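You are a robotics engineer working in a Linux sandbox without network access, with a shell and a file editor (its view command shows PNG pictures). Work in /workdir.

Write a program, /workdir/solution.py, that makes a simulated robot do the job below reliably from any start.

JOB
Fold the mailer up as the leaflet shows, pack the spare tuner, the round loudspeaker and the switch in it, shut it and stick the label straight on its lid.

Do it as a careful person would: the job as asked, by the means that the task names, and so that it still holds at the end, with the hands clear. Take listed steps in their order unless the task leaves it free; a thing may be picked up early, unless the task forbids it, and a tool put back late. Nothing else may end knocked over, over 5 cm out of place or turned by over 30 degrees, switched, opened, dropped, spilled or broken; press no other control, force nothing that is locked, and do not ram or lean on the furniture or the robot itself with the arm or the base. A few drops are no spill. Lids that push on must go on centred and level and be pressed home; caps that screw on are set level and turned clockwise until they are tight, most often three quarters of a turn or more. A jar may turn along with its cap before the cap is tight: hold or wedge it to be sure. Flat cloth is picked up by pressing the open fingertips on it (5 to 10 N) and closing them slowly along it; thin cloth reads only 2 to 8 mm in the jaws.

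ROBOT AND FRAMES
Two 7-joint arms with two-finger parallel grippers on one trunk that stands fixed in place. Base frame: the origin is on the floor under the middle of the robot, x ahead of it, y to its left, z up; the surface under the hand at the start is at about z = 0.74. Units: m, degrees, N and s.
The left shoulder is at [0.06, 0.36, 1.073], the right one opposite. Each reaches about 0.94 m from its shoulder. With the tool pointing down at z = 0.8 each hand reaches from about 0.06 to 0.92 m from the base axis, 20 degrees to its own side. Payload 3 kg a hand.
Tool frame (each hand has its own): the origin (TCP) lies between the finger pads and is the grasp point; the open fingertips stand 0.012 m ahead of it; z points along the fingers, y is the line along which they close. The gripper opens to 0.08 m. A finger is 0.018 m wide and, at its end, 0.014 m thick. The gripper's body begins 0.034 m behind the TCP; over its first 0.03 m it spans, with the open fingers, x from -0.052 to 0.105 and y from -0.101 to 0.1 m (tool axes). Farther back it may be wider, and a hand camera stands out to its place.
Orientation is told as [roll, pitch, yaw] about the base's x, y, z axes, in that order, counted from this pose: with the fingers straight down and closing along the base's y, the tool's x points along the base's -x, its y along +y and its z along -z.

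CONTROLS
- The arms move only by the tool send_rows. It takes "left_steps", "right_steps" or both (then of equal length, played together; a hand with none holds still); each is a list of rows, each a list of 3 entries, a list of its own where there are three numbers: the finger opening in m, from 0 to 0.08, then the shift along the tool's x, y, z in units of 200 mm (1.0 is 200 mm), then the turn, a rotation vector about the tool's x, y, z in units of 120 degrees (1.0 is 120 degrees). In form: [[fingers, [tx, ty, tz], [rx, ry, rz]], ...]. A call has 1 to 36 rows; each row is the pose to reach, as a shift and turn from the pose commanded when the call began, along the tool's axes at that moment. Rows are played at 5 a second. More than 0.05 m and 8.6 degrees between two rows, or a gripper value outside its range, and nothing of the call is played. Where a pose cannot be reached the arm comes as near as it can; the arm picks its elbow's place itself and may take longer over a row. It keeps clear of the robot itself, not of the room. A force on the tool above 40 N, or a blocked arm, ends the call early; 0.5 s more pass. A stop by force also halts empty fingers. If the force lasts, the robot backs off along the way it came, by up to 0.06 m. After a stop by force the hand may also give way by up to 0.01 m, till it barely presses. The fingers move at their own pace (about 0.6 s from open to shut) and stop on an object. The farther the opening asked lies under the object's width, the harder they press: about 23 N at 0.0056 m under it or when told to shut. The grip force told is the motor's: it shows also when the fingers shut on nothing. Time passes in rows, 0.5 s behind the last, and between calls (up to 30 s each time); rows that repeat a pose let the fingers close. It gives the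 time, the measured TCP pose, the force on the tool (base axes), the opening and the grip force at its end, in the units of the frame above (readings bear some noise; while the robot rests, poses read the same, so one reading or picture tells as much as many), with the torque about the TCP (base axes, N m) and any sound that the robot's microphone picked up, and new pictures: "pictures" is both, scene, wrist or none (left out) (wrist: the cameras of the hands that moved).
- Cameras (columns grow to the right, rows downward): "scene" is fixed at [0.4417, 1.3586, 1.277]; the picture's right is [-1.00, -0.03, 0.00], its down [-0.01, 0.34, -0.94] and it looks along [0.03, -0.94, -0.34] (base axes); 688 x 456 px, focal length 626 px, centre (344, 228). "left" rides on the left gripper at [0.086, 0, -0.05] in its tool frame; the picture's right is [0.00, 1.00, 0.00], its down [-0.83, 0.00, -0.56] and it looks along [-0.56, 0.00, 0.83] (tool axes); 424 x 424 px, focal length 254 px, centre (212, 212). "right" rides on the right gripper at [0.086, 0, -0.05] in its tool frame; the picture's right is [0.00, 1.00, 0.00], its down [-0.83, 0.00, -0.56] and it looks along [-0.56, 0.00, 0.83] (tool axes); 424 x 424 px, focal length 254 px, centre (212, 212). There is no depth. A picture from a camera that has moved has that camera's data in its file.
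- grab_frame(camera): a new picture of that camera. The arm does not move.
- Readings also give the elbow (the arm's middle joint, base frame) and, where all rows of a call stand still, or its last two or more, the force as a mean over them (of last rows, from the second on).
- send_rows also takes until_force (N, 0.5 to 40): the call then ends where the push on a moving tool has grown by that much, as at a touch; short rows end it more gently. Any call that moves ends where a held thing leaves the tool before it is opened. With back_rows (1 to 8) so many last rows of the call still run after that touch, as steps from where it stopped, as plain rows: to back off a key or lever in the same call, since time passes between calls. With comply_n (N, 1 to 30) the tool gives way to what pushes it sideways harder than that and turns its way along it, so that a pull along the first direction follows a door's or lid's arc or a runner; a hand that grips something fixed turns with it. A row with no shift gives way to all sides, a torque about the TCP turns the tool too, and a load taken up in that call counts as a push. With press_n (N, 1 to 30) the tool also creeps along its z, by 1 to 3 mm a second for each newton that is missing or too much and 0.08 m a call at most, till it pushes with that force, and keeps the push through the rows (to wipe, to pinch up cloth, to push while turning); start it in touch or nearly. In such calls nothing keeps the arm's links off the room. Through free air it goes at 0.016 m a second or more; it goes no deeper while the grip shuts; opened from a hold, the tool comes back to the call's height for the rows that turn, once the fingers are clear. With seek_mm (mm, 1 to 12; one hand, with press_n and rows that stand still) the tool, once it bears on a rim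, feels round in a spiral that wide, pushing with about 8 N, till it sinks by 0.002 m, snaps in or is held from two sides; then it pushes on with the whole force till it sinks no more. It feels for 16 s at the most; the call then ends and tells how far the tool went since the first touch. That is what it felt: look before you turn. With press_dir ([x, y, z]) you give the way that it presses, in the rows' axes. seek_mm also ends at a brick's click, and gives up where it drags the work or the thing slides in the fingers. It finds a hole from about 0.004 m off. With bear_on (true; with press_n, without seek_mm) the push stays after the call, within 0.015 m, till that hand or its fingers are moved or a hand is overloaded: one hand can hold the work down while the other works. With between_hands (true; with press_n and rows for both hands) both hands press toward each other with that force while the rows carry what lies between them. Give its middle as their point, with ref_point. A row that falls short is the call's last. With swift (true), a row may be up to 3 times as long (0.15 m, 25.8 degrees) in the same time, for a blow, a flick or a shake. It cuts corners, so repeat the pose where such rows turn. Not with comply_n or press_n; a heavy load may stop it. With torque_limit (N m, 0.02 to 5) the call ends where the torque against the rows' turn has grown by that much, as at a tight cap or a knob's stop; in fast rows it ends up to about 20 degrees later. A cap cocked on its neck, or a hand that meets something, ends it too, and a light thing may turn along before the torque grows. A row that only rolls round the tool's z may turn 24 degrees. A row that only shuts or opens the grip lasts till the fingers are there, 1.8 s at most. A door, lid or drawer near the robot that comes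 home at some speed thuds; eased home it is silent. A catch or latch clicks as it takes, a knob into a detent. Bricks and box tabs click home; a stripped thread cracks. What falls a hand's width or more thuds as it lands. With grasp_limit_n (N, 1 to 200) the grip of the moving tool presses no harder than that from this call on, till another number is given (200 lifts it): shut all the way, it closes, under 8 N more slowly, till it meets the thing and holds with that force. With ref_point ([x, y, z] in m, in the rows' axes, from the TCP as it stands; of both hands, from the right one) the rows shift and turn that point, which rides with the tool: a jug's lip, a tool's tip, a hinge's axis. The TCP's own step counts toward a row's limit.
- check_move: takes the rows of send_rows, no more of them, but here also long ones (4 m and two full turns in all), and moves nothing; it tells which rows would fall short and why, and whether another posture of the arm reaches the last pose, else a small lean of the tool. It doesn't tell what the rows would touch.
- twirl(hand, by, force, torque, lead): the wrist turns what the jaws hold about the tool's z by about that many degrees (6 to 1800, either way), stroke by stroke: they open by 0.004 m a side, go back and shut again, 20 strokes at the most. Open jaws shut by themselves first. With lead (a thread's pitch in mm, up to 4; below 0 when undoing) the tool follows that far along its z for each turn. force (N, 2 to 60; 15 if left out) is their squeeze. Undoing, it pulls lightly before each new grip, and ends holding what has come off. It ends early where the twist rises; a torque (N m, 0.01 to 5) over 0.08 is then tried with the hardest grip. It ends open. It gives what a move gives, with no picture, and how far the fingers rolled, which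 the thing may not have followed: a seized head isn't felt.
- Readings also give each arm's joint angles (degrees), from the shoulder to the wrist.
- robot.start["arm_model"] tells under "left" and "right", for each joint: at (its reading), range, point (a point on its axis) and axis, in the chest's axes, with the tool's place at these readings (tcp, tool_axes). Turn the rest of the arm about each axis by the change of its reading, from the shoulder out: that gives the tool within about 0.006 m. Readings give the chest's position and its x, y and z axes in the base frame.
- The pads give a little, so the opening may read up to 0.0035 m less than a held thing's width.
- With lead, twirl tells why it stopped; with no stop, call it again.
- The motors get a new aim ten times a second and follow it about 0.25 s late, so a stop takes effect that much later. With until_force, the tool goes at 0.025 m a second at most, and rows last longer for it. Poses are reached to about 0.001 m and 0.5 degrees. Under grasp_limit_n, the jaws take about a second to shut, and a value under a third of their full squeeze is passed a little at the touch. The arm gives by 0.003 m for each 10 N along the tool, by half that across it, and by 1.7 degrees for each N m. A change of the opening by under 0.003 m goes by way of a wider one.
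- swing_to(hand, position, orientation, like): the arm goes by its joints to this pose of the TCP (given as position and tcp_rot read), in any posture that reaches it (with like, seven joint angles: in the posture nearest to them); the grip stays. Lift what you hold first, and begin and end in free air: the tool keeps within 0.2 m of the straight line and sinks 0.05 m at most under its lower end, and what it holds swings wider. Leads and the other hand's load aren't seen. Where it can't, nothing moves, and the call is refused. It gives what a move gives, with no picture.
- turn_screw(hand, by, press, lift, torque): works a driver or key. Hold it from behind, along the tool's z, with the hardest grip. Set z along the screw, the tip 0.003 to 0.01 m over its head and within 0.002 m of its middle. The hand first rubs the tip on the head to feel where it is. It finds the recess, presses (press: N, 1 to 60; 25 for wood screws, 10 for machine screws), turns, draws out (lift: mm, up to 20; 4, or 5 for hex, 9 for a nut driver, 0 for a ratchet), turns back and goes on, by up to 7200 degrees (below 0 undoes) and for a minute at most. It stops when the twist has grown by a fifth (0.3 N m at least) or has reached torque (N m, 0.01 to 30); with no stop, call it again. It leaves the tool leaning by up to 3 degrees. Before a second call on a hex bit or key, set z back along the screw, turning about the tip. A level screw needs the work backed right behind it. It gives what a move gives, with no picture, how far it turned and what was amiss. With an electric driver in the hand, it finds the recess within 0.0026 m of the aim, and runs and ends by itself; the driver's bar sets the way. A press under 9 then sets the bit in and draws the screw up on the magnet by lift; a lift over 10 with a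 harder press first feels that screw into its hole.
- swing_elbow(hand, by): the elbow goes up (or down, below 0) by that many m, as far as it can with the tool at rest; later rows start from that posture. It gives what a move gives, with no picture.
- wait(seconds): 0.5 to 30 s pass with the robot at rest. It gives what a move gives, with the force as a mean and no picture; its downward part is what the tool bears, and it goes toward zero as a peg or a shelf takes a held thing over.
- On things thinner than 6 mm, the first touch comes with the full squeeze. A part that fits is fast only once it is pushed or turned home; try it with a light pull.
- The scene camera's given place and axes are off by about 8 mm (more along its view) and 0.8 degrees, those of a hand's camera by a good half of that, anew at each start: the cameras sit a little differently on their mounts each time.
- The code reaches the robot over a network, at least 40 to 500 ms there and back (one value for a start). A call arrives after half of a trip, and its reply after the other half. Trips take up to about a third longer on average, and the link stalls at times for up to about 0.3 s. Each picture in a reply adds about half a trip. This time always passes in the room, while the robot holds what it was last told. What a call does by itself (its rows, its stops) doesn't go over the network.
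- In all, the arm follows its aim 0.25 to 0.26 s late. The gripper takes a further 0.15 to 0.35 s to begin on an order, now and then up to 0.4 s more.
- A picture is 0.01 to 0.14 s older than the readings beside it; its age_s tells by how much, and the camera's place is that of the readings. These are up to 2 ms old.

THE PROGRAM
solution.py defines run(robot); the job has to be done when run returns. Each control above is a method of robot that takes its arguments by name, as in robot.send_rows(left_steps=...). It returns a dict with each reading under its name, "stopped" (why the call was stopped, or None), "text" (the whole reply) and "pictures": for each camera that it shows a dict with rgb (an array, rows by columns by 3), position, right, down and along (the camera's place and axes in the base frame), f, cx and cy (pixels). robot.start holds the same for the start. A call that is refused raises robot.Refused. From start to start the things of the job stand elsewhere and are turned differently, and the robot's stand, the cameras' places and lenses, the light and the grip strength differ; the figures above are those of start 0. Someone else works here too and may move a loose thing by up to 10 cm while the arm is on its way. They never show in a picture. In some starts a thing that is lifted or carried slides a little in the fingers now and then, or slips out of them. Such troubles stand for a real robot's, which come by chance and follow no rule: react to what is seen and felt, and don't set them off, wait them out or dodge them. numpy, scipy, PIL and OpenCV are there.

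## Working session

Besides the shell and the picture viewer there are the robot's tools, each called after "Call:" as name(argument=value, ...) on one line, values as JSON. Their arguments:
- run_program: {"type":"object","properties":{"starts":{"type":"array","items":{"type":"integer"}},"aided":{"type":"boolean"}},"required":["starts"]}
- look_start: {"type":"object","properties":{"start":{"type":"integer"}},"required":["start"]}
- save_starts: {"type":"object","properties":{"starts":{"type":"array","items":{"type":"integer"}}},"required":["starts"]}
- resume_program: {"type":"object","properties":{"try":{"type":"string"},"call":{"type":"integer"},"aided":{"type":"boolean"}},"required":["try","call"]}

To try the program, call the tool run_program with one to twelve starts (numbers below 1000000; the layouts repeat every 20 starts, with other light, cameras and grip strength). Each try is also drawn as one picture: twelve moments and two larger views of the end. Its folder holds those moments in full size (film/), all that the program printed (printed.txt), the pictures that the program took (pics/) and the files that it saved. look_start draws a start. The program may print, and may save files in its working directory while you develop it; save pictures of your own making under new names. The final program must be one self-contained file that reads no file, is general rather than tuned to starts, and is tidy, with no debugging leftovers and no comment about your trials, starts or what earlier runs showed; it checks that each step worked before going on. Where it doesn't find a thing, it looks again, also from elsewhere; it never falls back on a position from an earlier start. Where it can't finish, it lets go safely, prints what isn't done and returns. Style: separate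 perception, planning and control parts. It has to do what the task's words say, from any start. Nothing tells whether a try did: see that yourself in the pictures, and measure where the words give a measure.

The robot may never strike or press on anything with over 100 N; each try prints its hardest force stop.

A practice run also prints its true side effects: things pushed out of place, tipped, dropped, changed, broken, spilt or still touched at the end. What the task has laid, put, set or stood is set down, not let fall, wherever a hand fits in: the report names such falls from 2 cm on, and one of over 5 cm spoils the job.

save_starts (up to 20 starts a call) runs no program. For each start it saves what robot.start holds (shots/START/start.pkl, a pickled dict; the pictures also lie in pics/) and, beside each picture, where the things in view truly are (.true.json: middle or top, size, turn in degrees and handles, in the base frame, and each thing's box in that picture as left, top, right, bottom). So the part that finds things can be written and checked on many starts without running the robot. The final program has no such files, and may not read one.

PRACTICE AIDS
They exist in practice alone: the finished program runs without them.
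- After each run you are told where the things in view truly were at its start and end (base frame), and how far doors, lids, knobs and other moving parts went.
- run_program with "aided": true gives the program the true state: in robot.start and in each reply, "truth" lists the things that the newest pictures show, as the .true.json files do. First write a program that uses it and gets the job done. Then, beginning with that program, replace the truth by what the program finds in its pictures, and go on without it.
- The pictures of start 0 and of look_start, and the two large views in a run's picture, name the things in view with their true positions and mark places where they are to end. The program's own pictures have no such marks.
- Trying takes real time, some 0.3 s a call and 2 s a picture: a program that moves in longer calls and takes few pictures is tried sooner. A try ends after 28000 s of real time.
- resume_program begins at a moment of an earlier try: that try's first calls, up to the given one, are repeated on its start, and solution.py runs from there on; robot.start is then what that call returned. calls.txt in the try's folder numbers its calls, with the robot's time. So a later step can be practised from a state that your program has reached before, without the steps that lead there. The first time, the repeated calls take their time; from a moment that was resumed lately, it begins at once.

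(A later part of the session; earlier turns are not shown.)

```bash
cd /workdir; cat src/plan.py
```

```text
class ArmModel:
    """An arm's kinematics in the base frame, from the model that the robot tells at the start."""

    def __init__(self, start, hand):
        model, chest = start['arm_model'][hand], np.array(start['chest axes']).T
        origin = np.array(start['chest position'])
        self.hand = hand
        self.at, self.limits = np.array(model['at']), np.array(model['range'])
        self.points = 1000 * (np.array(model['point']) @ chest.T + origin)
        self.axes = np.array(model['axis']) @ chest.T
        self.tcp = 1000 * (chest @ model['tcp'] + origin)
        self.tool = chest @ np.array(model['tool_axes']).T

    def forward(self, joints):
        """For rows of joint angles: the joints' points with the TCP behind them, their axes, the tool's axes."""
        count = len(joints)
        rotation, shift, points, axes = np.tile(np.eye(3), (count, 1, 1)), np.zeros((count, 3)), [], []
        for k, (point, axis) in enumerate(zip(self.points, self.axes)):
            own = Rotation.from_rotvec(np.outer(np.radians(joints[:, k] - self.at[k]), axis)).as_matrix()
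            points.append(rotation @ point + shift)
            axes.append(rotation @ axis)
            rotation = rotation @ own
            shift = points[-1] - rotation @ point
        return np.stack(points + [rotation @ self.tcp + shift], 1), np.stack(axes, 1), rotation @ self.tool

    def approach(self, joints, pose, rounds):
        """Move by the least joint motion towards a pose, as the robot does; also gives points, Jacobians, misfits."""
        for _ in range(rounds):
            points, axes, tool = self.forward(joints)
            jacobian = np.concatenate([np.cross(axes, points[:, 7:] - points[:, :7]) / 1000, axes], 2)
            error = np.c_[(pose[:3] - points[:, 7]) / 1000,
                          Rotation.from_matrix(tool_axes(pose[3:6]) @ tool.transpose(0, 2, 1)).as_rotvec()]
            square = jacobian.transpose(0, 2, 1) @ jacobian + 1e-4 * np.eye(6)
            step = np.degrees(jacobian @ np.linalg.solve(square, error[..., None]))[..., 0]
            joints = joints + step / np.maximum(1, np.abs(step).max(1, keepdims=True) / 30)
        return joints, points, jacobian, np.linalg.norm(error, axis=1)

    def strain(self, joints, points, jacobian, misfit, other, wall_y):
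        """How near each posture is to joint limits, singular poses, the other arm and the wall on the right."""
        margin = np.minimum(joints - self.limits[:, 0], self.limits[:, 1] - joints).min(1)
        weakest = np.linalg.svd(jacobian, compute_uv=False)[:, -1]
        apart = np.linalg.norm(outline_points(points)[:, :, None] - other, axis=3).min((1, 2))
        return np.c_[np.exp(np.minimum(9, (9 - margin) / 5)), np.exp((0.05 - weakest) / 0.025),
                     np.exp((150 - apart) / 30), np.exp((wall_y + 130 - points[:, 2:7, 1].min(1)) / 20),
                     np.exp((1130 - points[:, 3, 2]) / 40), np.exp((170 + SIDE[self.hand] * points[:, 3, 1]) / 40),
                     np.abs(joints[:, 2]) / 400, 200 * misfit]

    def halfway(self, first, last):
        """A pose, with its joint angles, on the way between two postures, up and away from the trunk."""
        joints = (first + last)[None] / 2
        ends = self.forward(np.array([first, last]))[0][:, 7]
        point = np.r_[max(ends[:, 0].mean(), 480), ends[:, 1].mean(), ends[:, 2].max() + 20]
        pose = np.r_[point, posture_of(self.forward(joints)[2][0]), 0]
        return pose, self.approach(joints, pose, 12)[0][0]

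    def best_posture(self, poses, other, wall_y):
        """The joint angles at the first pose from which the arm follows all the poses most easily, and that strain."""
        random = np.random.default_rng(0)
        heading = SIDE[self.hand] * bearing(poses[0][:2] - self.points[0, :2])
        swivel = random.uniform(-50, 90, 90)
        seeds = np.c_[heading - swivel, random.uniform(-10, 45, 90), swivel, np.full(90, 130),
                      random.uniform(-140, 140, 90), random.uniform(-15, 80, 90), random.uniform(-200, 110, 90)]
        joints = start = wrap(self.approach(seeds, poses[0], 25)[0], self.limits.mean(1))
        worst = 0
        for pose in poses:
            state = self.approach(joints, pose, 3)
            joints, worst = state[0], np.maximum(worst, self.strain(*state, other, wall_y))
        best = worst.sum(1).argmin()
        self.worst = worst[best]
        return start[best], worst[best].sum()


def outline_points(points):
    """Points along the forearm, the wrist and the hand."""
    return np.concatenate([np.linspace(points[:, a], points[:, b], 4, axis=1) for a, b in ((3, 4), (4, 6), (6, 7))], 1)


def dense(poses, step=35.0, angle=12.0):
    """The path with poses put in between, each azimuth reached the short way round."""
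    out = [np.array(poses[0], float)]
    for pose in poses[1:]:
        pose = np.r_[pose[:3], wrap(pose[3], out[-1][3]), pose[4:]]
        change = pose - out[-1]
        count = int(np.ceil(max(np.linalg.norm(change[:3]) / step, np.linalg.norm(change[3:6]) / angle, 1e-6)))
        out.extend(np.linspace(out[-1], pose, count + 1)[1:])
    return np.array(out)


def raised(pose, height):
    return np.r_[pose[:2], max(pose[2], height), pose[3:]]


def on_side(side, poses):
    """Poses that were planned for the mailer's right, for the given side."""
    poses = np.array(poses, float)
    if side == 'left':
        poses[..., [0, 5]] *= -1
        poses[..., 3] = 180 - poses[..., 3]
    return poses


def ear_pose(wall, angle, gap=0.0):
    """One finger of the open hand stands behind the right ear of a wall, the ear being at this angle."""
    way = -1 if wall == 'front' else 1
    along, push = vec(cos(angle), -way * sin(angle)), vec(-sin(angle), -way * cos(angle))
    if wall == 'front':
        hinge, posture, height = vec(EAR_X, -BASE_Y), (-90, 0, 0), 26
    else:
        hinge = vec(EAR_X, BASE_Y + np.interp(angle, (0, 40, 90, 160), (6, 0, 0, 8)))
        posture = [np.interp(angle, (0, 20, 80, 160), values)
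                   for values in ((-32, -45, -90, -85), (24, 22, 18, 24), (0, 0, 0, 6))]
        height = np.interp(angle, (0, 90), (26, 30))
    radius = np.interp(angle, (0, 45, 90, 135), (39, 35, 34, 37))
    middle = hinge + radius * along - (gap + CARD / 2 + np.abs(push) @ (8.0, 8.6)) * push
    return make_pose((*middle, height), posture, 80, (0, 47, 6))


def rolled(pose, angle):
    """A pose whose camera side faces right, rolled with the box about the right crease."""
    crease = vec(BASE_X, 0, CARD / 2)
    return np.r_[crease + turn((0, 1, 0), angle) @ (pose[:3] - crease), pose[3], pose[4] + angle, pose[5:]]


def flap_pose(angle, gap=0.0):
    """The shut fingers stand behind the rim of the right flap, the flap being at this angle."""
    rim = arc_point((BASE_X, 0), (1, 0), angle, 114, CARD / 2)
    return make_pose(rim, (-90, 0, 0), 0, (0, 14 + gap, TIP - 11))


def roll_pose(angle, grip, pitch=0.0):
    """The inner finger has pushed the right inner wall over by this angle; the outer one stands outside."""
    crease = vec(BASE_X - TOP * sin(angle / 2), 0, CARD / 2 + WALL + TOP * cos(angle / 2))
    along, outside = vec(-sin(angle), 0, cos(angle)), vec(cos(angle), 0, sin(angle))
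    point = crease + 42 * along + outside * CARD / 2
    return make_pose(point, (-90, pitch, 0), grip, (0, grip / 2 + np.interp(angle, (80, 100), (13, 1)), TIP))


# Per part: width in the jaws, length, height; the jaws hold it so far from its middle and so high over its bottom.
PARTS = {
    'loudspeaker': dict(width=50, length=50, height=22, offset=0, over=10, place=(5, 8), posture=(-90, 12, 0)),
    'tuner': dict(width=40, length=71, height=15, offset=26, over=5, place=(-46.5, 0), posture=(-90, 0, -14)),
    'switch': dict(width=30, length=54, height=19, offset=18, over=6, place=(52.5, -8), posture=(-90, 0, 14)),
}


def part_pick(part, foot, azimuth):
    """The open jaws stand round a part whose bottom has its middle at `foot`."""
    point = foot + part['offset'] * vec(cos(azimuth), sin(azimuth), 0) + (0, 0, part['over'])
    return make_pose(point, (azimuth, part['posture'][1], 0), min(80, part['width'] + 26), (0, 0, TIP))


def part_place(part):
    """The held part meets the mailer's floor; at a side it leans, to keep the finger off the wall."""
    (x, y), posture = part['place'], part['posture']
    if not posture[2]:
        return raised(make_pose((x, y, CARD + part['over']), posture, 0, (0, 0, TIP)), 28.5)
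    inward = np.sign(x) * part['width'] / 2
    return make_pose((x - inward, y - part['offset'], CARD + 0.5), posture, 0, (0, inward, TIP + part['over']))


def lid_point(lid, along, outside=0.0, x=0.0, tuck=None):
    """A point of the lid, which leans forward by `lid`; with the tuck flap's angle, a point of that flap."""
    point, angle = vec(x, BASE_Y, CARD / 2 + WALL), lid
    if tuck is not None:
        point, angle = lid_point(lid, TUCK_Y - LID_Y, x=x), lid + tuck
    return point + along * vec(0, -sin(angle), cos(angle)) + outside * vec(0, cos(angle), sin(angle))


def wing_pose(angle, gap=0.0):
    """A corner of one fingertip stands behind the right wing, the wing being at this angle."""
    hinge = lid_point(np.interp(angle, (0, 20, 60, 100, 160), (0, 5, 4, 0, -6)), 58, x=WING_X)
    along, outside = vec(cos(angle), -sin(angle), 0), vec(sin(angle), cos(angle), 0)
    radius = np.interp(angle, (0, 45), (31, 36))
    posture = [np.interp(angle, (0, 30, 160), values) for values in ((-5, -15, -85), (32, 31, 26), (0, 1, 8))]
    return make_pose(hinge + radius * along + (gap + CARD / 2) * outside, posture, 80, (-FINGER_X, 54, TIP))


def fork_pose(angle, grip):
    """The jaws stand loosely round the right end of the tuck flap, and lean forward by this angle."""
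    crease = lid_point(0, 0, x=50, tuck=0)
    return swung(make_pose(crease + (0, 0, 10), (0, 12, 0), grip, (0, 0, TIP)), crease, (1, 0, 0), angle)


def tuck_pose(lid, tuck, gap=0.0):
    """The fingertips bear on the tuck flap: first with their ends on its rim, then with their edges on its face."""
    angle = lid + tuck
    pitch = np.interp(angle, (105, 165), (15, 30))
    radius = np.interp(angle, (105, 106, 165), (TUCK, TUCK - FINGER_X, 31))
    at = (-FINGER_X if angle > 105.5 else 0, 0, TIP + gap)
    return make_pose(lid_point(lid, radius, CARD / 2, 28, tuck), (-90, pitch, 0), 40, at)


def lid_pose(lid, gap=0.0):
    """The fingertips bear on the middle of the lid from behind."""
    posture = (90, np.interp(lid, (60, 90), (20, 0)), 0)
    return make_pose(lid_point(lid, 52, CARD / 2 + gap, -28), posture, 40, (-FINGER_X, 0, TIP))


LABEL_X, LABEL_Y = 40.0, 33.0


def label_pose(slope, swing, grip, bend):
    """In the label's frame: the lower pad, sloping and swung to the left, meets the near edge, bent up by `bend`."""
    edge = vec(0, -11 - 22 * cos(bend), 22 * sin(bend))
    pose = make_pose(edge, (0, 0, 90 - slope), grip, (0, grip / 2, 0))
    axes = tool_axes(pose[3:6])
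    pose = swung(pose, pose[:3] + (TIP - 7) * axes[:, 2], axes[:, 1], abs(swing))
    return on_side('right' if swing >= 0 else 'left', pose)


def view_pose(target, distance, posture):
    """The hand's camera looks at the target with the part of its picture that the fingers leave free."""
    return make_pose(target, posture, 80, vec(86, 0, -50) + distance * vec(-sin(22), 0, cos(22)))
```

```bash
cd /workdir; cat src/ctl.py; cat src/steps.py
```

```text
class Trouble(Exception):
    """A step didn't go as it should."""


def wrist_middle(hand, point):
    """The azimuth in the middle of what the wrist can turn to, with the tool at this point."""
    return bearing(np.asarray(point[:2]) - SHOULDER[hand]) + (225.0 if hand == 'right' else 135.0)


class Arms:
    """Drives both arms along paths of poses in the base frame and keeps track of their aims."""

    def __init__(self, robot):
        self.robot = robot
        self.reading = robot.start
        self.clicks = 0
        self.aim = {}
        for hand in HANDS:
            self.aim[hand] = self.pose(hand)

    def note(self, reply):
        if 'left_position' in reply:
            self.reading = reply
        self.clicks += str(reply.get('heard', '')).count('click')
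        return reply

    def pose(self, hand):
        """The measured pose."""
        point = vec(*self.reading[hand + '_position']) * 1000
        level = Rotation.from_euler('xyz', self.reading[hand + '_tcp_rot'], degrees=True)
        posture = (level * Rotation.from_euler('z', 180, degrees=True)).as_euler('ZYX', degrees=True)
        known = hand in self.aim
        posture[0] = wrap(posture[0], self.aim[hand][3] if known else wrist_middle(hand, point))
        return np.r_[point, posture, self.aim[hand][6] if known else min(80.0, self.opening(hand))]

    def opening(self, hand):
        return self.reading[hand + '_gripper_width'] * 1000

    def force(self, hand):
        return vec(*self.reading.get(hand + '_mean force', self.reading[hand + '_ft_force']))

    def rows(self, paths, speed, spin):
        """Each hand's poses at five a second; the hands pass their waypoints together."""
        now = {hand: self.aim[hand] for hand in paths}
        rows = {hand: [] for hand in paths}
        for k in range(max(len(path) for path in paths.values())):
            goal, count = {}, 1
            for hand, path in paths.items():
                goal[hand] = path[min(k, len(path) - 1)].copy()
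                goal[hand][3] = wrap(goal[hand][3], now[hand][3])
                step = goal[hand] - now[hand]
                seconds = max(np.linalg.norm(step[:3]) / speed, np.linalg.norm(step[3:6]) / spin)
                count = max(count, int(np.ceil(5 * seconds - 1e-6)))
            for hand in paths:
                part = np.linspace(now[hand], goal[hand], count + 1)[1:]
                part[:, 6] = goal[hand][6]
                rows[hand].extend(part)
            now = goal
        return rows

    def steps(self, hand, rows):
        start, axes = self.aim[hand][:3], tool_axes(self.aim[hand][3:6])
        return [[float(row[6]) / 1000, (axes.T @ (row[:3] - start) / 200).tolist(),
                 (Rotation.from_matrix(axes.T @ tool_axes(row[3:6])).as_rotvec(degrees=True) / 120).tolist()]
                for row in rows]

    def move(self, paths, speed=200.0, spin=35.0, rest=0, **options):
        """Play the hands' paths together; tell why the move was stopped, or None."""
        paths = {hand: np.atleast_2d(np.array(path, float)) for hand, path in paths.items()}
        rows = {hand: part + part[-1:] * rest for hand, part in self.rows(paths, speed, spin).items()}
        total, done = len(next(iter(rows.values()))), 0
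        while done < total:
            count = min(36, total - done)
            while any(np.abs(part[done + count - 1] - self.aim[hand])[3:6].sum() > 160 for hand, part in rows.items()):
                count -= 1
            steps = {hand + '_steps': self.steps(hand, part[done:done + count]) for hand, part in rows.items()}
            reply = self.note(self.robot.send_rows(**steps, **options))
            stopped = reply['stopped'] or next((key for key in reply if 'out of reach' in key), None)
            slack = re.search(r'row (\d+).*left the tool', stopped or '')
            done += min(count, int(slack[1])) if slack else count
            for hand, part in rows.items():
                self.aim[hand] = part[done - 1].copy()
                if stopped:
                    self.aim[hand] = self.pose(hand)
            if stopped and not slack:
                return stopped
        return None

    def wait(self, seconds):
        for part in np.diff(span(0, seconds, 30)):
            self.note(self.robot.wait(seconds=float(part)))

    def look(self, camera):
        return self.note(self.robot.grab_frame(camera=camera))['pictures'][camera]

    def joints(self, hand):
        return np.array(self.reading[hand + '_joint angles'])

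    def swing(self, hand, pose, joints):
        """Go by the joints to a pose, in the posture nearest to these angles; tell whether there was a way."""
        level = Rotation.from_euler('ZYX', pose[3:6], degrees=True) * Rotation.from_euler('z', 180, degrees=True)
        try:
            reply = self.note(self.robot.swing_to(hand=hand, position=(pose[:3] / 1000).tolist(), like=joints.tolist(),
                                                  orientation=level.as_euler('xyz', degrees=True).tolist()))
        except self.robot.Refused:
            return False
        self.aim[hand] = np.r_[pose[:6], self.aim[hand][6]]
        if reply['stopped']:
            self.aim[hand] = self.pose(hand)
            raise Trouble(reply['stopped'])
        return True


TIP = 12.3
FINGER_X = 8.6
HIGH = 285.0
BACK_CHAIN = TUCK_Y + TUCK - BASE_Y


def press_pose(x, y, posture, grip, z=CARD):
    """The fingertips stand over this place, their lowest corner at this height."""
    droop = np.abs(tool_axes(posture)[2, :2]) @ (FINGER_X - 1, grip / 2 + 13)
    return make_pose((x, y, z + droop), posture, grip, (0, 0, TIP))


def arc_point(crease, outward, angle, radius, under):
    """A point of a panel that stands at this angle, `under` below the middle of the card."""
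    reach = radius * cos(angle) + under * sin(angle)
    return vec(crease[0] + outward[0] * reach, crease[1] + outward[1] * reach,
               CARD / 2 + radius * sin(angle) - under * cos(angle))


def push_pose(crease, outward, length, angle, posture, grip, gap=0.0, depth=9.0):
    """The fingers' narrow side pushes a panel from behind: at its rim while it is low, then on its face."""
    axes = tool_axes(posture)
    face = -np.sign(axes[:2, 0] @ outward)
    slope = bearing((-axes[:2, 2] @ outward, -axes[2, 2]))
    if angle <= slope:
        point, at = arc_point(crease, outward, angle, length, CARD / 2), (face * (FINGER_X + gap), 0, TIP - depth)
    else:
        point, at = arc_point(crease, outward, angle, length - depth, CARD / 2 + gap), (face * FINGER_X, 0, TIP)
    return make_pose(point, posture, grip, at)


class Job:
    def __init__(self, robot):
        self.arms = Arms(robot)
        self.box = None
        self.angles = {}
        self.models = {hand: ArmModel(robot.start, hand) for hand in HANDS}
        self.wall_y = -670

    def here(self, hand):
        return self.box.local(self.arms.aim[hand])

    def go(self, paths, **options):
        """Move along paths given in the mailer's frame."""
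        stopped = self.arms.move({hand: self.box.place(path) for hand, path in paths.items()}, **options)
        if stopped and 'until_force' not in options:
            raise Trouble(stopped)
        return stopped

    def force(self, hand):
        return self.box.axes.T @ self.arms.force(hand)

    def best_posture(self, hand, poses):
        other = OTHER[hand]
        beside = outline_points(self.models[other].forward(self.arms.joints(other)[None])[0])[0]
        return self.models[hand].best_posture(dense(poses), beside, self.wall_y)

    def travel(self, hand, pose, joints, splits=2):
        """Swing to a pose of the base frame; where there is no direct way, by way of postures in between."""
        if self.arms.swing(hand, pose, joints):
            return
        if not splits:
            raise Trouble(f'the {hand} arm finds no way')
        log('   split', hand)
        self.travel(hand, *self.models[hand].halfway(self.arms.joints(hand), joints), splits - 1)
        self.travel(hand, pose, joints, splits - 1)

    def enter(self, hand, path, then=()):
        """Come down on the path's first pose from high above, in a posture that can follow all of the path."""
        above = raised(path[0], HIGH)
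        self.go({hand: shifted(raised(self.here(hand), HIGH))})
        joints, strain = self.best_posture(hand, [*self.box.place([above, *path]), *then])
        self.planned(hand, joints, strain)
        self.travel(hand, self.box.place(above), joints)
        self.go({hand: [shifted(raised(path[0], path[0][2] + 25)), path[0]]})

    def hop(self, hand, goal, height):
        self.go({hand: [raised(self.here(hand), height), raised(goal, height), goal]})

    def park(self, hand):
        """Draw the hand straight up, then out to its own side."""
        top = raised(self.here(hand), HIGH)
        self.go({hand: top})
        goal = self.box.local(vec(400, self.box.origin[1] * 0.4 - SIDE[hand] * 300, 740 + HIGH, 180, 0, 0, top[6]))
        joints, strain = self.best_posture(hand, self.box.place([goal]))
        self.travel(hand, self.box.place(goal), joints)

    def press(self, hand, pose, newtons=20.0):
        """Set the fingertips down from just above and bear on the card."""
        self.go({hand: shifted(pose, z=-5)}, speed=7, rest=2)
        missing = newtons - self.force(hand)[2]
        self.go({hand: shifted(self.here(hand), z=-np.clip(0.4 * missing, -3, 6))}, speed=7, rest=2)
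        self.report('pressed', hand)

    def lift(self, hand, by=30.0):
        self.go({hand: shifted(self.here(hand), z=by)})

    def raise_front_wall(self):
        lifter = 'right' if self.box.axes[1, 1] > 0 else 'left'
        holder = OTHER[lifter]
        crease, outward, posture = (0, -BASE_Y), vec(0, -1), (-90, 0, 0)

        def prise(angle, radius):
            return make_pose(arc_point(crease, outward, angle, radius, 1.5), posture, 50, (-FINGER_X, 0, TIP))

        def push(angle, gap):
            return push_pose(crease, outward, 54.5, angle, posture, 50, gap)

        hold = press_pose(0, 26, (90, 15, 0), 80)
        self.park(lifter)
        self.enter(holder, [shifted(hold, z=6), shifted(hold, y=104)])
        self.enter(lifter, [shifted(prise(0, 59), z=6), push(45, 0)])
        self.press(holder, hold, 26)
        self.go({lifter: shifted(prise(0, 59), z=-0.3)}, speed=6)
        self.go({lifter: shifted(prise(0, 50), z=-0.2)}, speed=5, rest=2)
        for _ in range(4):
            self.report('edge', lifter)
            missing = 17 + self.force(lifter)[1]
            if missing < 1.5:
                break
            self.go({lifter: shifted(self.here(lifter), y=min(0.5 * missing, 4))}, speed=5, rest=2)
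        rim = self.box.local(self.arms.pose(lifter))[1] + FINGER_X
        radius = rim + 54.5 - self.here(lifter)[1] - FINGER_X
        crease = (0, rim + 54.5)
        self.go({lifter: [prise(angle, radius) for angle in span(3, 45, 3)]})
        self.report('prised', lifter)
        self.go({lifter: [prise(36, 53), prise(26, 57), prise(15, 62)]}, speed=40)
        self.report('released', lifter)
        hold = press_pose(0, 130, (90, 8, 0), 80)
        self.hop(holder, shifted(hold, z=6), 35)
        self.press(holder, hold)
        crease = (0, -BASE_Y)
        self.enter(lifter, [push(14, 8), *[push(angle, 0) for angle in (45, 90, 140)]])
        self.go({lifter: [push(14, 4), push(14, -2)]}, speed=20)
        self.go({lifter: [push(angle, -2) for angle in span(14, 140, 8)]}, speed=80, rest=2)
        self.report('over', lifter)
        self.arms.wait(30)
        self.report('held', lifter)
        self.go({lifter: [push(angle, 1) for angle in span(140, 70, 8)]}, speed=80)
        self.report('back', lifter)
        self.angles['front wall'] = 82
        self.go({lifter: shifted(self.here(lifter), z=70), holder: shifted(self.here(holder), z=110)})

    def take_front_wall(self, hand, x, lean=0.0, frames=(), then=()):
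        pose = on_side(hand, make_pose((x, -BASE_Y, 42), (0, lean, 0), 44))
        self.enter(hand, [shifted(pose, z=35), pose], [*[frame.place(pose) for frame in frames], *then])
        self.go({hand: pose}, speed=80)
        self.go({hand: shifted(pose, grip=0)}, rest=3)
        self.report('gripped', hand)

    def drag(self, hand, frames):
        held = self.here(hand)
        stopped = self.arms.move({hand: [frame.place(held) for frame in frames]}, speed=80, spin=20)
        self.box = frames[-1]
        self.report('dragged', hand)

    def relocate(self):
        self.park('left')
        self.park('right')
        goal = Frame((390, -70, 740), -90)
        frames = [Frame(self.box.origin + (goal.origin - self.box.origin) * t,
                        self.box.yaw + wrap(goal.yaw - self.box.yaw) * t) for t in np.linspace(0, 1, 10)]
        self.take_front_wall('left', 72, 0, frames)
        self.drag('left', frames)

    def crease_back_wall(self):
        x = self.here('left')[0]
        hold = press_pose(68, 76, (83, 14, 15), 0)
        self.enter('right', [shifted(hold, z=6)])
        self.press('right', hold)

        def carried(angle):
            return make_pose(arc_point((x, BASE_Y), (0, -1), angle, 2 * BASE_Y, 0), (180, 0, angle / 4), 0, (0, 0, 40.5))

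        for top in (45, 55):
            self.go({'left': [carried(angle) for angle in span(0, top, 5)]}, speed=60, rest=2)
            self.report('base up', 'left', 'scene')
            self.arms.wait(10)
            self.go({'left': [carried(angle) for angle in span(top, 25, 5)]}, speed=60, rest=2)
            self.report('base half', 'left')
            self.lift('right', 70)
            self.go({'left': [carried(angle) for angle in span(25, 0, 5)]}, speed=60, rest=2)
            self.report('base down', 'left', 'scene')
            break
        self.angles['back wall'] = 19
        self.let_go('left')

    def raise_back_wall(self):
        def push(angle, gap, depth=12):
            return push_pose((10, BASE_Y), vec(0, 1), BACK_CHAIN, angle, (-90, -25, 0), 50, gap, depth)

        hold = press_pose(-192, 0, (180, 5, 0), 50)
        self.enter('left', [shifted(hold, z=6)])
        self.enter('right', [push(12, 25), *[push(angle, 0) for angle in span(12, 146, 20)]])
        self.press('left', hold)
        self.go({'right': [push(12, 0), push(20, 0), push(30, 0)]}, speed=30, rest=2)
        self.report('30', 'right', 'scene')
        for a, b in ((30, 60), (60, 100), (100, 146)):
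            self.go({'right': [push(angle, 0) for angle in span(a, b, 5)]}, speed=100, rest=2)
            self.report(b, 'right', 'scene')
        self.arms.wait(30)
        self.report('held', 'right')
        self.go({'right': [push(angle, 0) for angle in span(146, 70, 5)]}, speed=100, rest=2)
        self.report('back', 'right', 'scene')
        self.angles['back wall'] = 80
        self.go({'right': shifted(self.here('right'), y=15, z=20)})
        self.park('right')

    def let_go(self, hand):
        self.go({hand: shifted(self.here(hand), grip=40)}, rest=2)
        self.go({hand: shifted(self.here(hand), y=-8, z=60)})

    def fold_ears(self, side):
        anchor = OTHER[side]
        self.park(side)
        frames = [Frame((505, -5 if side == 'right' else -120, 740), -90)]
        self.take_front_wall(anchor, 72, 15, frames)
        self.drag(anchor, frames)
        self.go({anchor: shifted(self.here(anchor), z=-2)}, speed=10)
        for wall in ('front', 'back'):
            def at(angle, gap=0.0):
                return on_side(side, ear_pose(wall, angle, gap))

            start = at(0, 16 if wall == 'back' else 10)
            outside = shifted(start, x=SIDE[side] * (35 if wall == 'back' else 0), z=45)
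            self.enter(side, [outside, start, *[at(angle) for angle in span(0, 160, 20)]])
            self.go({side: [shifted(outside, z=-45), start]}, speed=80)
            self.report('at ' + wall, side, side)
            for a, b in ((0, 45), (45, 90), (90, 130), (130, 160)):
                self.go({side: [at(angle) for angle in span(a, b, 8)]}, speed=70, rest=2)
                self.report(b, side + ' ' + anchor)
            self.arms.wait(8)
            self.report('held', side, 'scene ' + side)
            self.go({side: [at(angle, 2) for angle in span(160, 75, 10)] + [at(75, 25)]}, speed=70)
            self.report('back', side, side)
            self.angles[f'{side} {wall} ear'] = 90
        self.let_go(anchor)
        self.report('ears', None, 'scene')

    def crease_side(self, side):
        self.park(OTHER[side])
        frames = [Frame((505, -30 if side == 'right' else -120, 740), -90)]
        held = make_pose((62, -BASE_Y, 42), (0, -14, 0), 0)
        path = on_side(side, [shifted(rolled(held, angle), z=1) for angle in span(0, 52, 6)])
        self.take_front_wall(side, 62, -14, frames, frames[-1].place(path))
        self.drag(side, frames)
        self.go({side: path}, speed=60, spin=20, rest=2)
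        self.report('rolled', side)
        self.arms.wait(10)
        self.go({side: [*path[::-1], on_side(side, held)]}, speed=60, spin=20, rest=2)
        self.report('level', side, 'scene')
        self.angles[side + ' outer wall'] = 24
        self.let_go(side)

    def roll(self, side, stages, pitch=0.0):
        self.go({side: on_side(side, [roll_pose(*stage, pitch) for stage in stages])}, speed=40, rest=2)
        self.report(stages[-1], side + ' ' + OTHER[side])

    def roll_side(self, side):
        anchor = OTHER[side]
        self.park(side)
        self.take_front_wall(anchor, 72 if side == 'right' else 66, 24)
        self.go({anchor: shifted(self.here(anchor), z=-3)}, speed=10)
        rise = on_side(side, [flap_pose(angle) for angle in span(18, 90, 8)])
        start = on_side(side, flap_pose(18, 12))
        self.enter(side, [start, *rise, on_side(side, roll_pose(120, 50))])
        self.go({side: rise}, speed=60, rest=2)
        self.report('90', side + ' ' + anchor, 'scene')
        self.roll(side, [(10, 12), (25, 30), (40, 45), (55, 60), (70, 70), (85, 70)])
        self.arms.wait(6)
        self.roll(side, [(95, 70), (105, 66), (112, 50), (125, 44), (132, 40)])
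        if side == 'right':
            self.arms.wait(4)
            self.roll(side, [(125, 44), (113, 49)])

    def lock_side(self, side):
        anchor = OTHER[side]

        def push(angle, gap=0):
            rim = arc_point((-50, BASE_Y), (0, 1), angle, BACK_CHAIN, CARD / 2 + gap)
            return on_side(side, make_pose(rim, (180, 15, 0), 0, (0, -14, TIP - 14)))

        def pinch(grip, z, **options):
            self.go({side: on_side(side, make_pose((BASE_X - 3.5, -2, z), (-90, 4, 12), grip))}, speed=12, rest=4, **options)
            self.report((grip, z), side)

        self.let_go(anchor)
        if side == 'left':
            self.park(anchor)
        else:
            self.enter(anchor, [push(68, 25), push(80), push(90)])
            self.go({anchor: [push(angle) for angle in span(68, 90, 5)]}, speed=40, rest=2)
            self.report('90', side + ' ' + anchor)
        self.roll(side, [(135, 40), (143, 34)], 4)
        DIG[0] = 1
        for grips in ((31, 28), (24, 20), (16, 12)):
            self.go({side: on_side(side, [make_pose((BASE_X + 2, -2, 41), (-90, 4, 12), grip, (0, -grip / 2, -7)) for grip in grips])}, speed=8, spin=15, rest=3)
            self.report(grips, side)
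        pinch(0, 32, grasp_limit_n=16)
        pinch(0, 29, grasp_limit_n=5)
        pinch(0, 24)
        pinch(0, 21)
        pinch(0, 18)
        self.go({side: shifted(self.here(side), grip=24)}, rest=3, grasp_limit_n=200)
        self.report(('opened', self.arms.clicks), side)
        self.lift(side, 60)
        self.report('open', side + ' ' + anchor, side)
        self.angles.update({side + ' outer wall': 90, side + ' wall top': 90, side + ' inner wall': 90, 'back wall': 84})
        if side == 'right':
            self.go({anchor: shifted(self.here(anchor), y=40, z=20)})
        self.report('free', side + ' ' + anchor, 'scene')
        self.box = true_box(); DIG[0] = 0

    def seat(self, side):
        pose = on_side(side, press_pose(BASE_X - 6, -14, (-90, 0, 0), 0, WALL + CARD + 1))
        self.enter(side, [shifted(pose, z=6)])
        self.press(side, pose, 24)
        self.lift(side, 40)
        self.report('seated', side, 'scene')
        self.park(side)

    def pack(self, name):
        part, hand = PARTS[name], 'left'
        foot, yaw = true_part(name)
        foot, yaw = self.box.to_local(foot), yaw - self.box.yaw
        place = part_place(part)
        options = []
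        for azimuth in (yaw, yaw + 180):
            pick = part_pick(part, foot, azimuth)
            place[6] = pick[6]
            carry = [raised(pick, 130), np.r_[-230, -40, 130, place[3:]], raised(place, 110), place]
            options.append((self.best_posture(hand, self.box.place([raised(pick, HIGH), pick, *carry]))[1], pick, carry))
        _, pick, carry = min(options, key=lambda option: option[0])
        log('strains', [o[0] for o in options])
        self.enter(hand, [shifted(pick, z=30), pick], self.box.place(carry))
        self.go({hand: pick}, speed=60, rest=1)
        self.report('round', hand, hand)
        self.go({hand: shifted(pick, grip=0)}, rest=3)
        self.report('held', hand)
        carry = shifted(np.array(carry), grip=0)
        self.go({hand: carry[:-1]})
        self.report('above', hand, hand)
        self.go({hand: shifted(carry[-1], z=6)}, speed=80)
        self.go({hand: carry[-1]}, speed=10, rest=2)
        self.report('down', hand, hand)
        self.go({hand: shifted(carry[-1], grip=self.arms.opening(hand) + 6)}, rest=3)
        self.go({hand: shifted(self.here(hand), z=90)}, speed=80)
        self.report('left', hand, hand)
        foot, yaw = true_part(name)
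        log('   lies', self.box.to_local(foot), wrap(yaw - self.box.yaw, 0, 180))

    def take_side_wall(self, hand, frames=()):
        pose = on_side(hand, make_pose((BASE_X - 3.5, -28, 42), (-90, 22, 0), 34))
        self.enter(hand, [shifted(pose, z=35), pose], [frame.place(pose) for frame in frames])
        self.go({hand: pose}, speed=80)
        self.go({hand: shifted(pose, grip=0)}, rest=3)
        self.report('gripped', hand)
        if frames:
            self.drag(hand, frames)
        self.go({hand: shifted(self.here(hand), z=-2)}, speed=10)

    def fold_wing(self, side):
        anchor = OTHER[side]
        self.park(side)
        self.take_side_wall(anchor, [Frame((505, -5 if side == 'right' else -70, 740), -90)])

        def at(angle, gap=0.0):
            return on_side(side, wing_pose(angle, gap))

        self.enter(side, [shifted(at(0, 14), x=SIDE[side] * 20), *[at(angle) for angle in span(0, 160, 20)]])
        self.go({side: at(0, 14)}, speed=80)
        for a, b in ((0, 45), (45, 90), (90, 130), (130, 160)):
            self.go({side: [at(angle) for angle in span(a, b, 8)]}, speed=70, rest=2)
            self.report(b, side + ' ' + anchor, 'scene' if b in (90, 160) else None)
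        self.arms.wait(8)
        self.go({side: [at(angle, 2) for angle in span(160, 80, 10)] + [at(80, 30)]}, speed=70)
        self.report('back', side, side)
        self.angles[side + ' lid wing'] = 95
        if side == 'left':
            self.leave_side_wall(anchor)
        self.report('wing', None, 'scene')

    def leave_side_wall(self, hand):
        self.go({hand: shifted(self.here(hand), grip=30)}, rest=2)
        self.go({hand: shifted(self.here(hand), y=-20, z=50)})

    def crease_tuck(self):
        path = [fork_pose(angle, 6) for angle in span(0, 80, 8)]
        self.go({'right': shifted(self.here('right'), x=30)})
        self.enter('right', [shifted(path[0], z=55, grip=40), *path])
        self.go({'right': shifted(path[0], grip=40)}, speed=80)
        self.go({'right': path[0]}, rest=3)
        self.report('fork', 'left right', 'scene')
        self.go({'right': path[:6]}, rest=2)
        self.report('40', 'left right', 'scene')
        self.go({'right': path[5:]}, rest=2)
        self.report('80', 'left right', 'scene')
        back = fork_pose(36, 30)
        self.go({'right': path[:3:-1]})
        self.go({'right': back}, rest=2)
        self.go({'right': shifted(back, y=-35, z=48)})
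        self.report('out', 'left right', 'scene')
        self.angles['tuck flap'] = 40
        self.leave_side_wall('left')

    def shut(self):
        alone = [(0, 34), (1, 45), (3, 60), (5, 70), (8, 80), (14, 85), (20, 88), (28, 90), (36, 92)]
        both = [(36, 92), (44, 100), (50, 110), (56, 111), (62, 111), (68, 109)]
        self.park('right')
        self.park('left')
        self.enter('right', [tuck_pose(*alone[0], 10), *[tuck_pose(*stage) for stage in alone + both]])
        for part in (alone[:3], alone[3:6], alone[6:]):
            self.go({'right': [tuck_pose(*stage) for stage in part]}, speed=50, rest=2)
            self.report(part[-1], 'right', 'scene')
        self.angles.update({'back wall': 90, 'lid': 36, 'tuck flap': 92})
        self.enter('left', [lid_pose(36, 8), lid_pose(60), lid_pose(90)])
        self.angles.update({'lid': 90, 'tuck flap': 90})
        for part in (both[:3], both[3:5], both[5:]):
            self.go({'right': [tuck_pose(*stage) for stage in part], 'left': [lid_pose(lid) for lid, _ in part]}, speed=40, rest=2)
            self.report(part[-1], 'right left', 'scene')
        self.go({'right': shifted(self.here('right'), y=-12, z=6), 'left': lid_pose(72)}, speed=30, rest=2)
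        self.report(72, 'right left', 'scene')
        self.go({'right': shifted(self.here('right'), y=-30, z=40), 'left': lid_pose(76)}, speed=60)
        DIG[0] = 1
        for lid in (84, 90, 94):
            self.go({'left': lid_pose(lid)}, speed=20, rest=2)
            self.report(lid, 'left', 'scene')
        self.arms.wait(10)
        self.go({'left': shifted(self.here('left'), z=60)}, speed=30, rest=2)
        self.report('free', 'left', 'scene right')
        self.arms.wait(20)
        self.report('later', 'left', 'scene')
```

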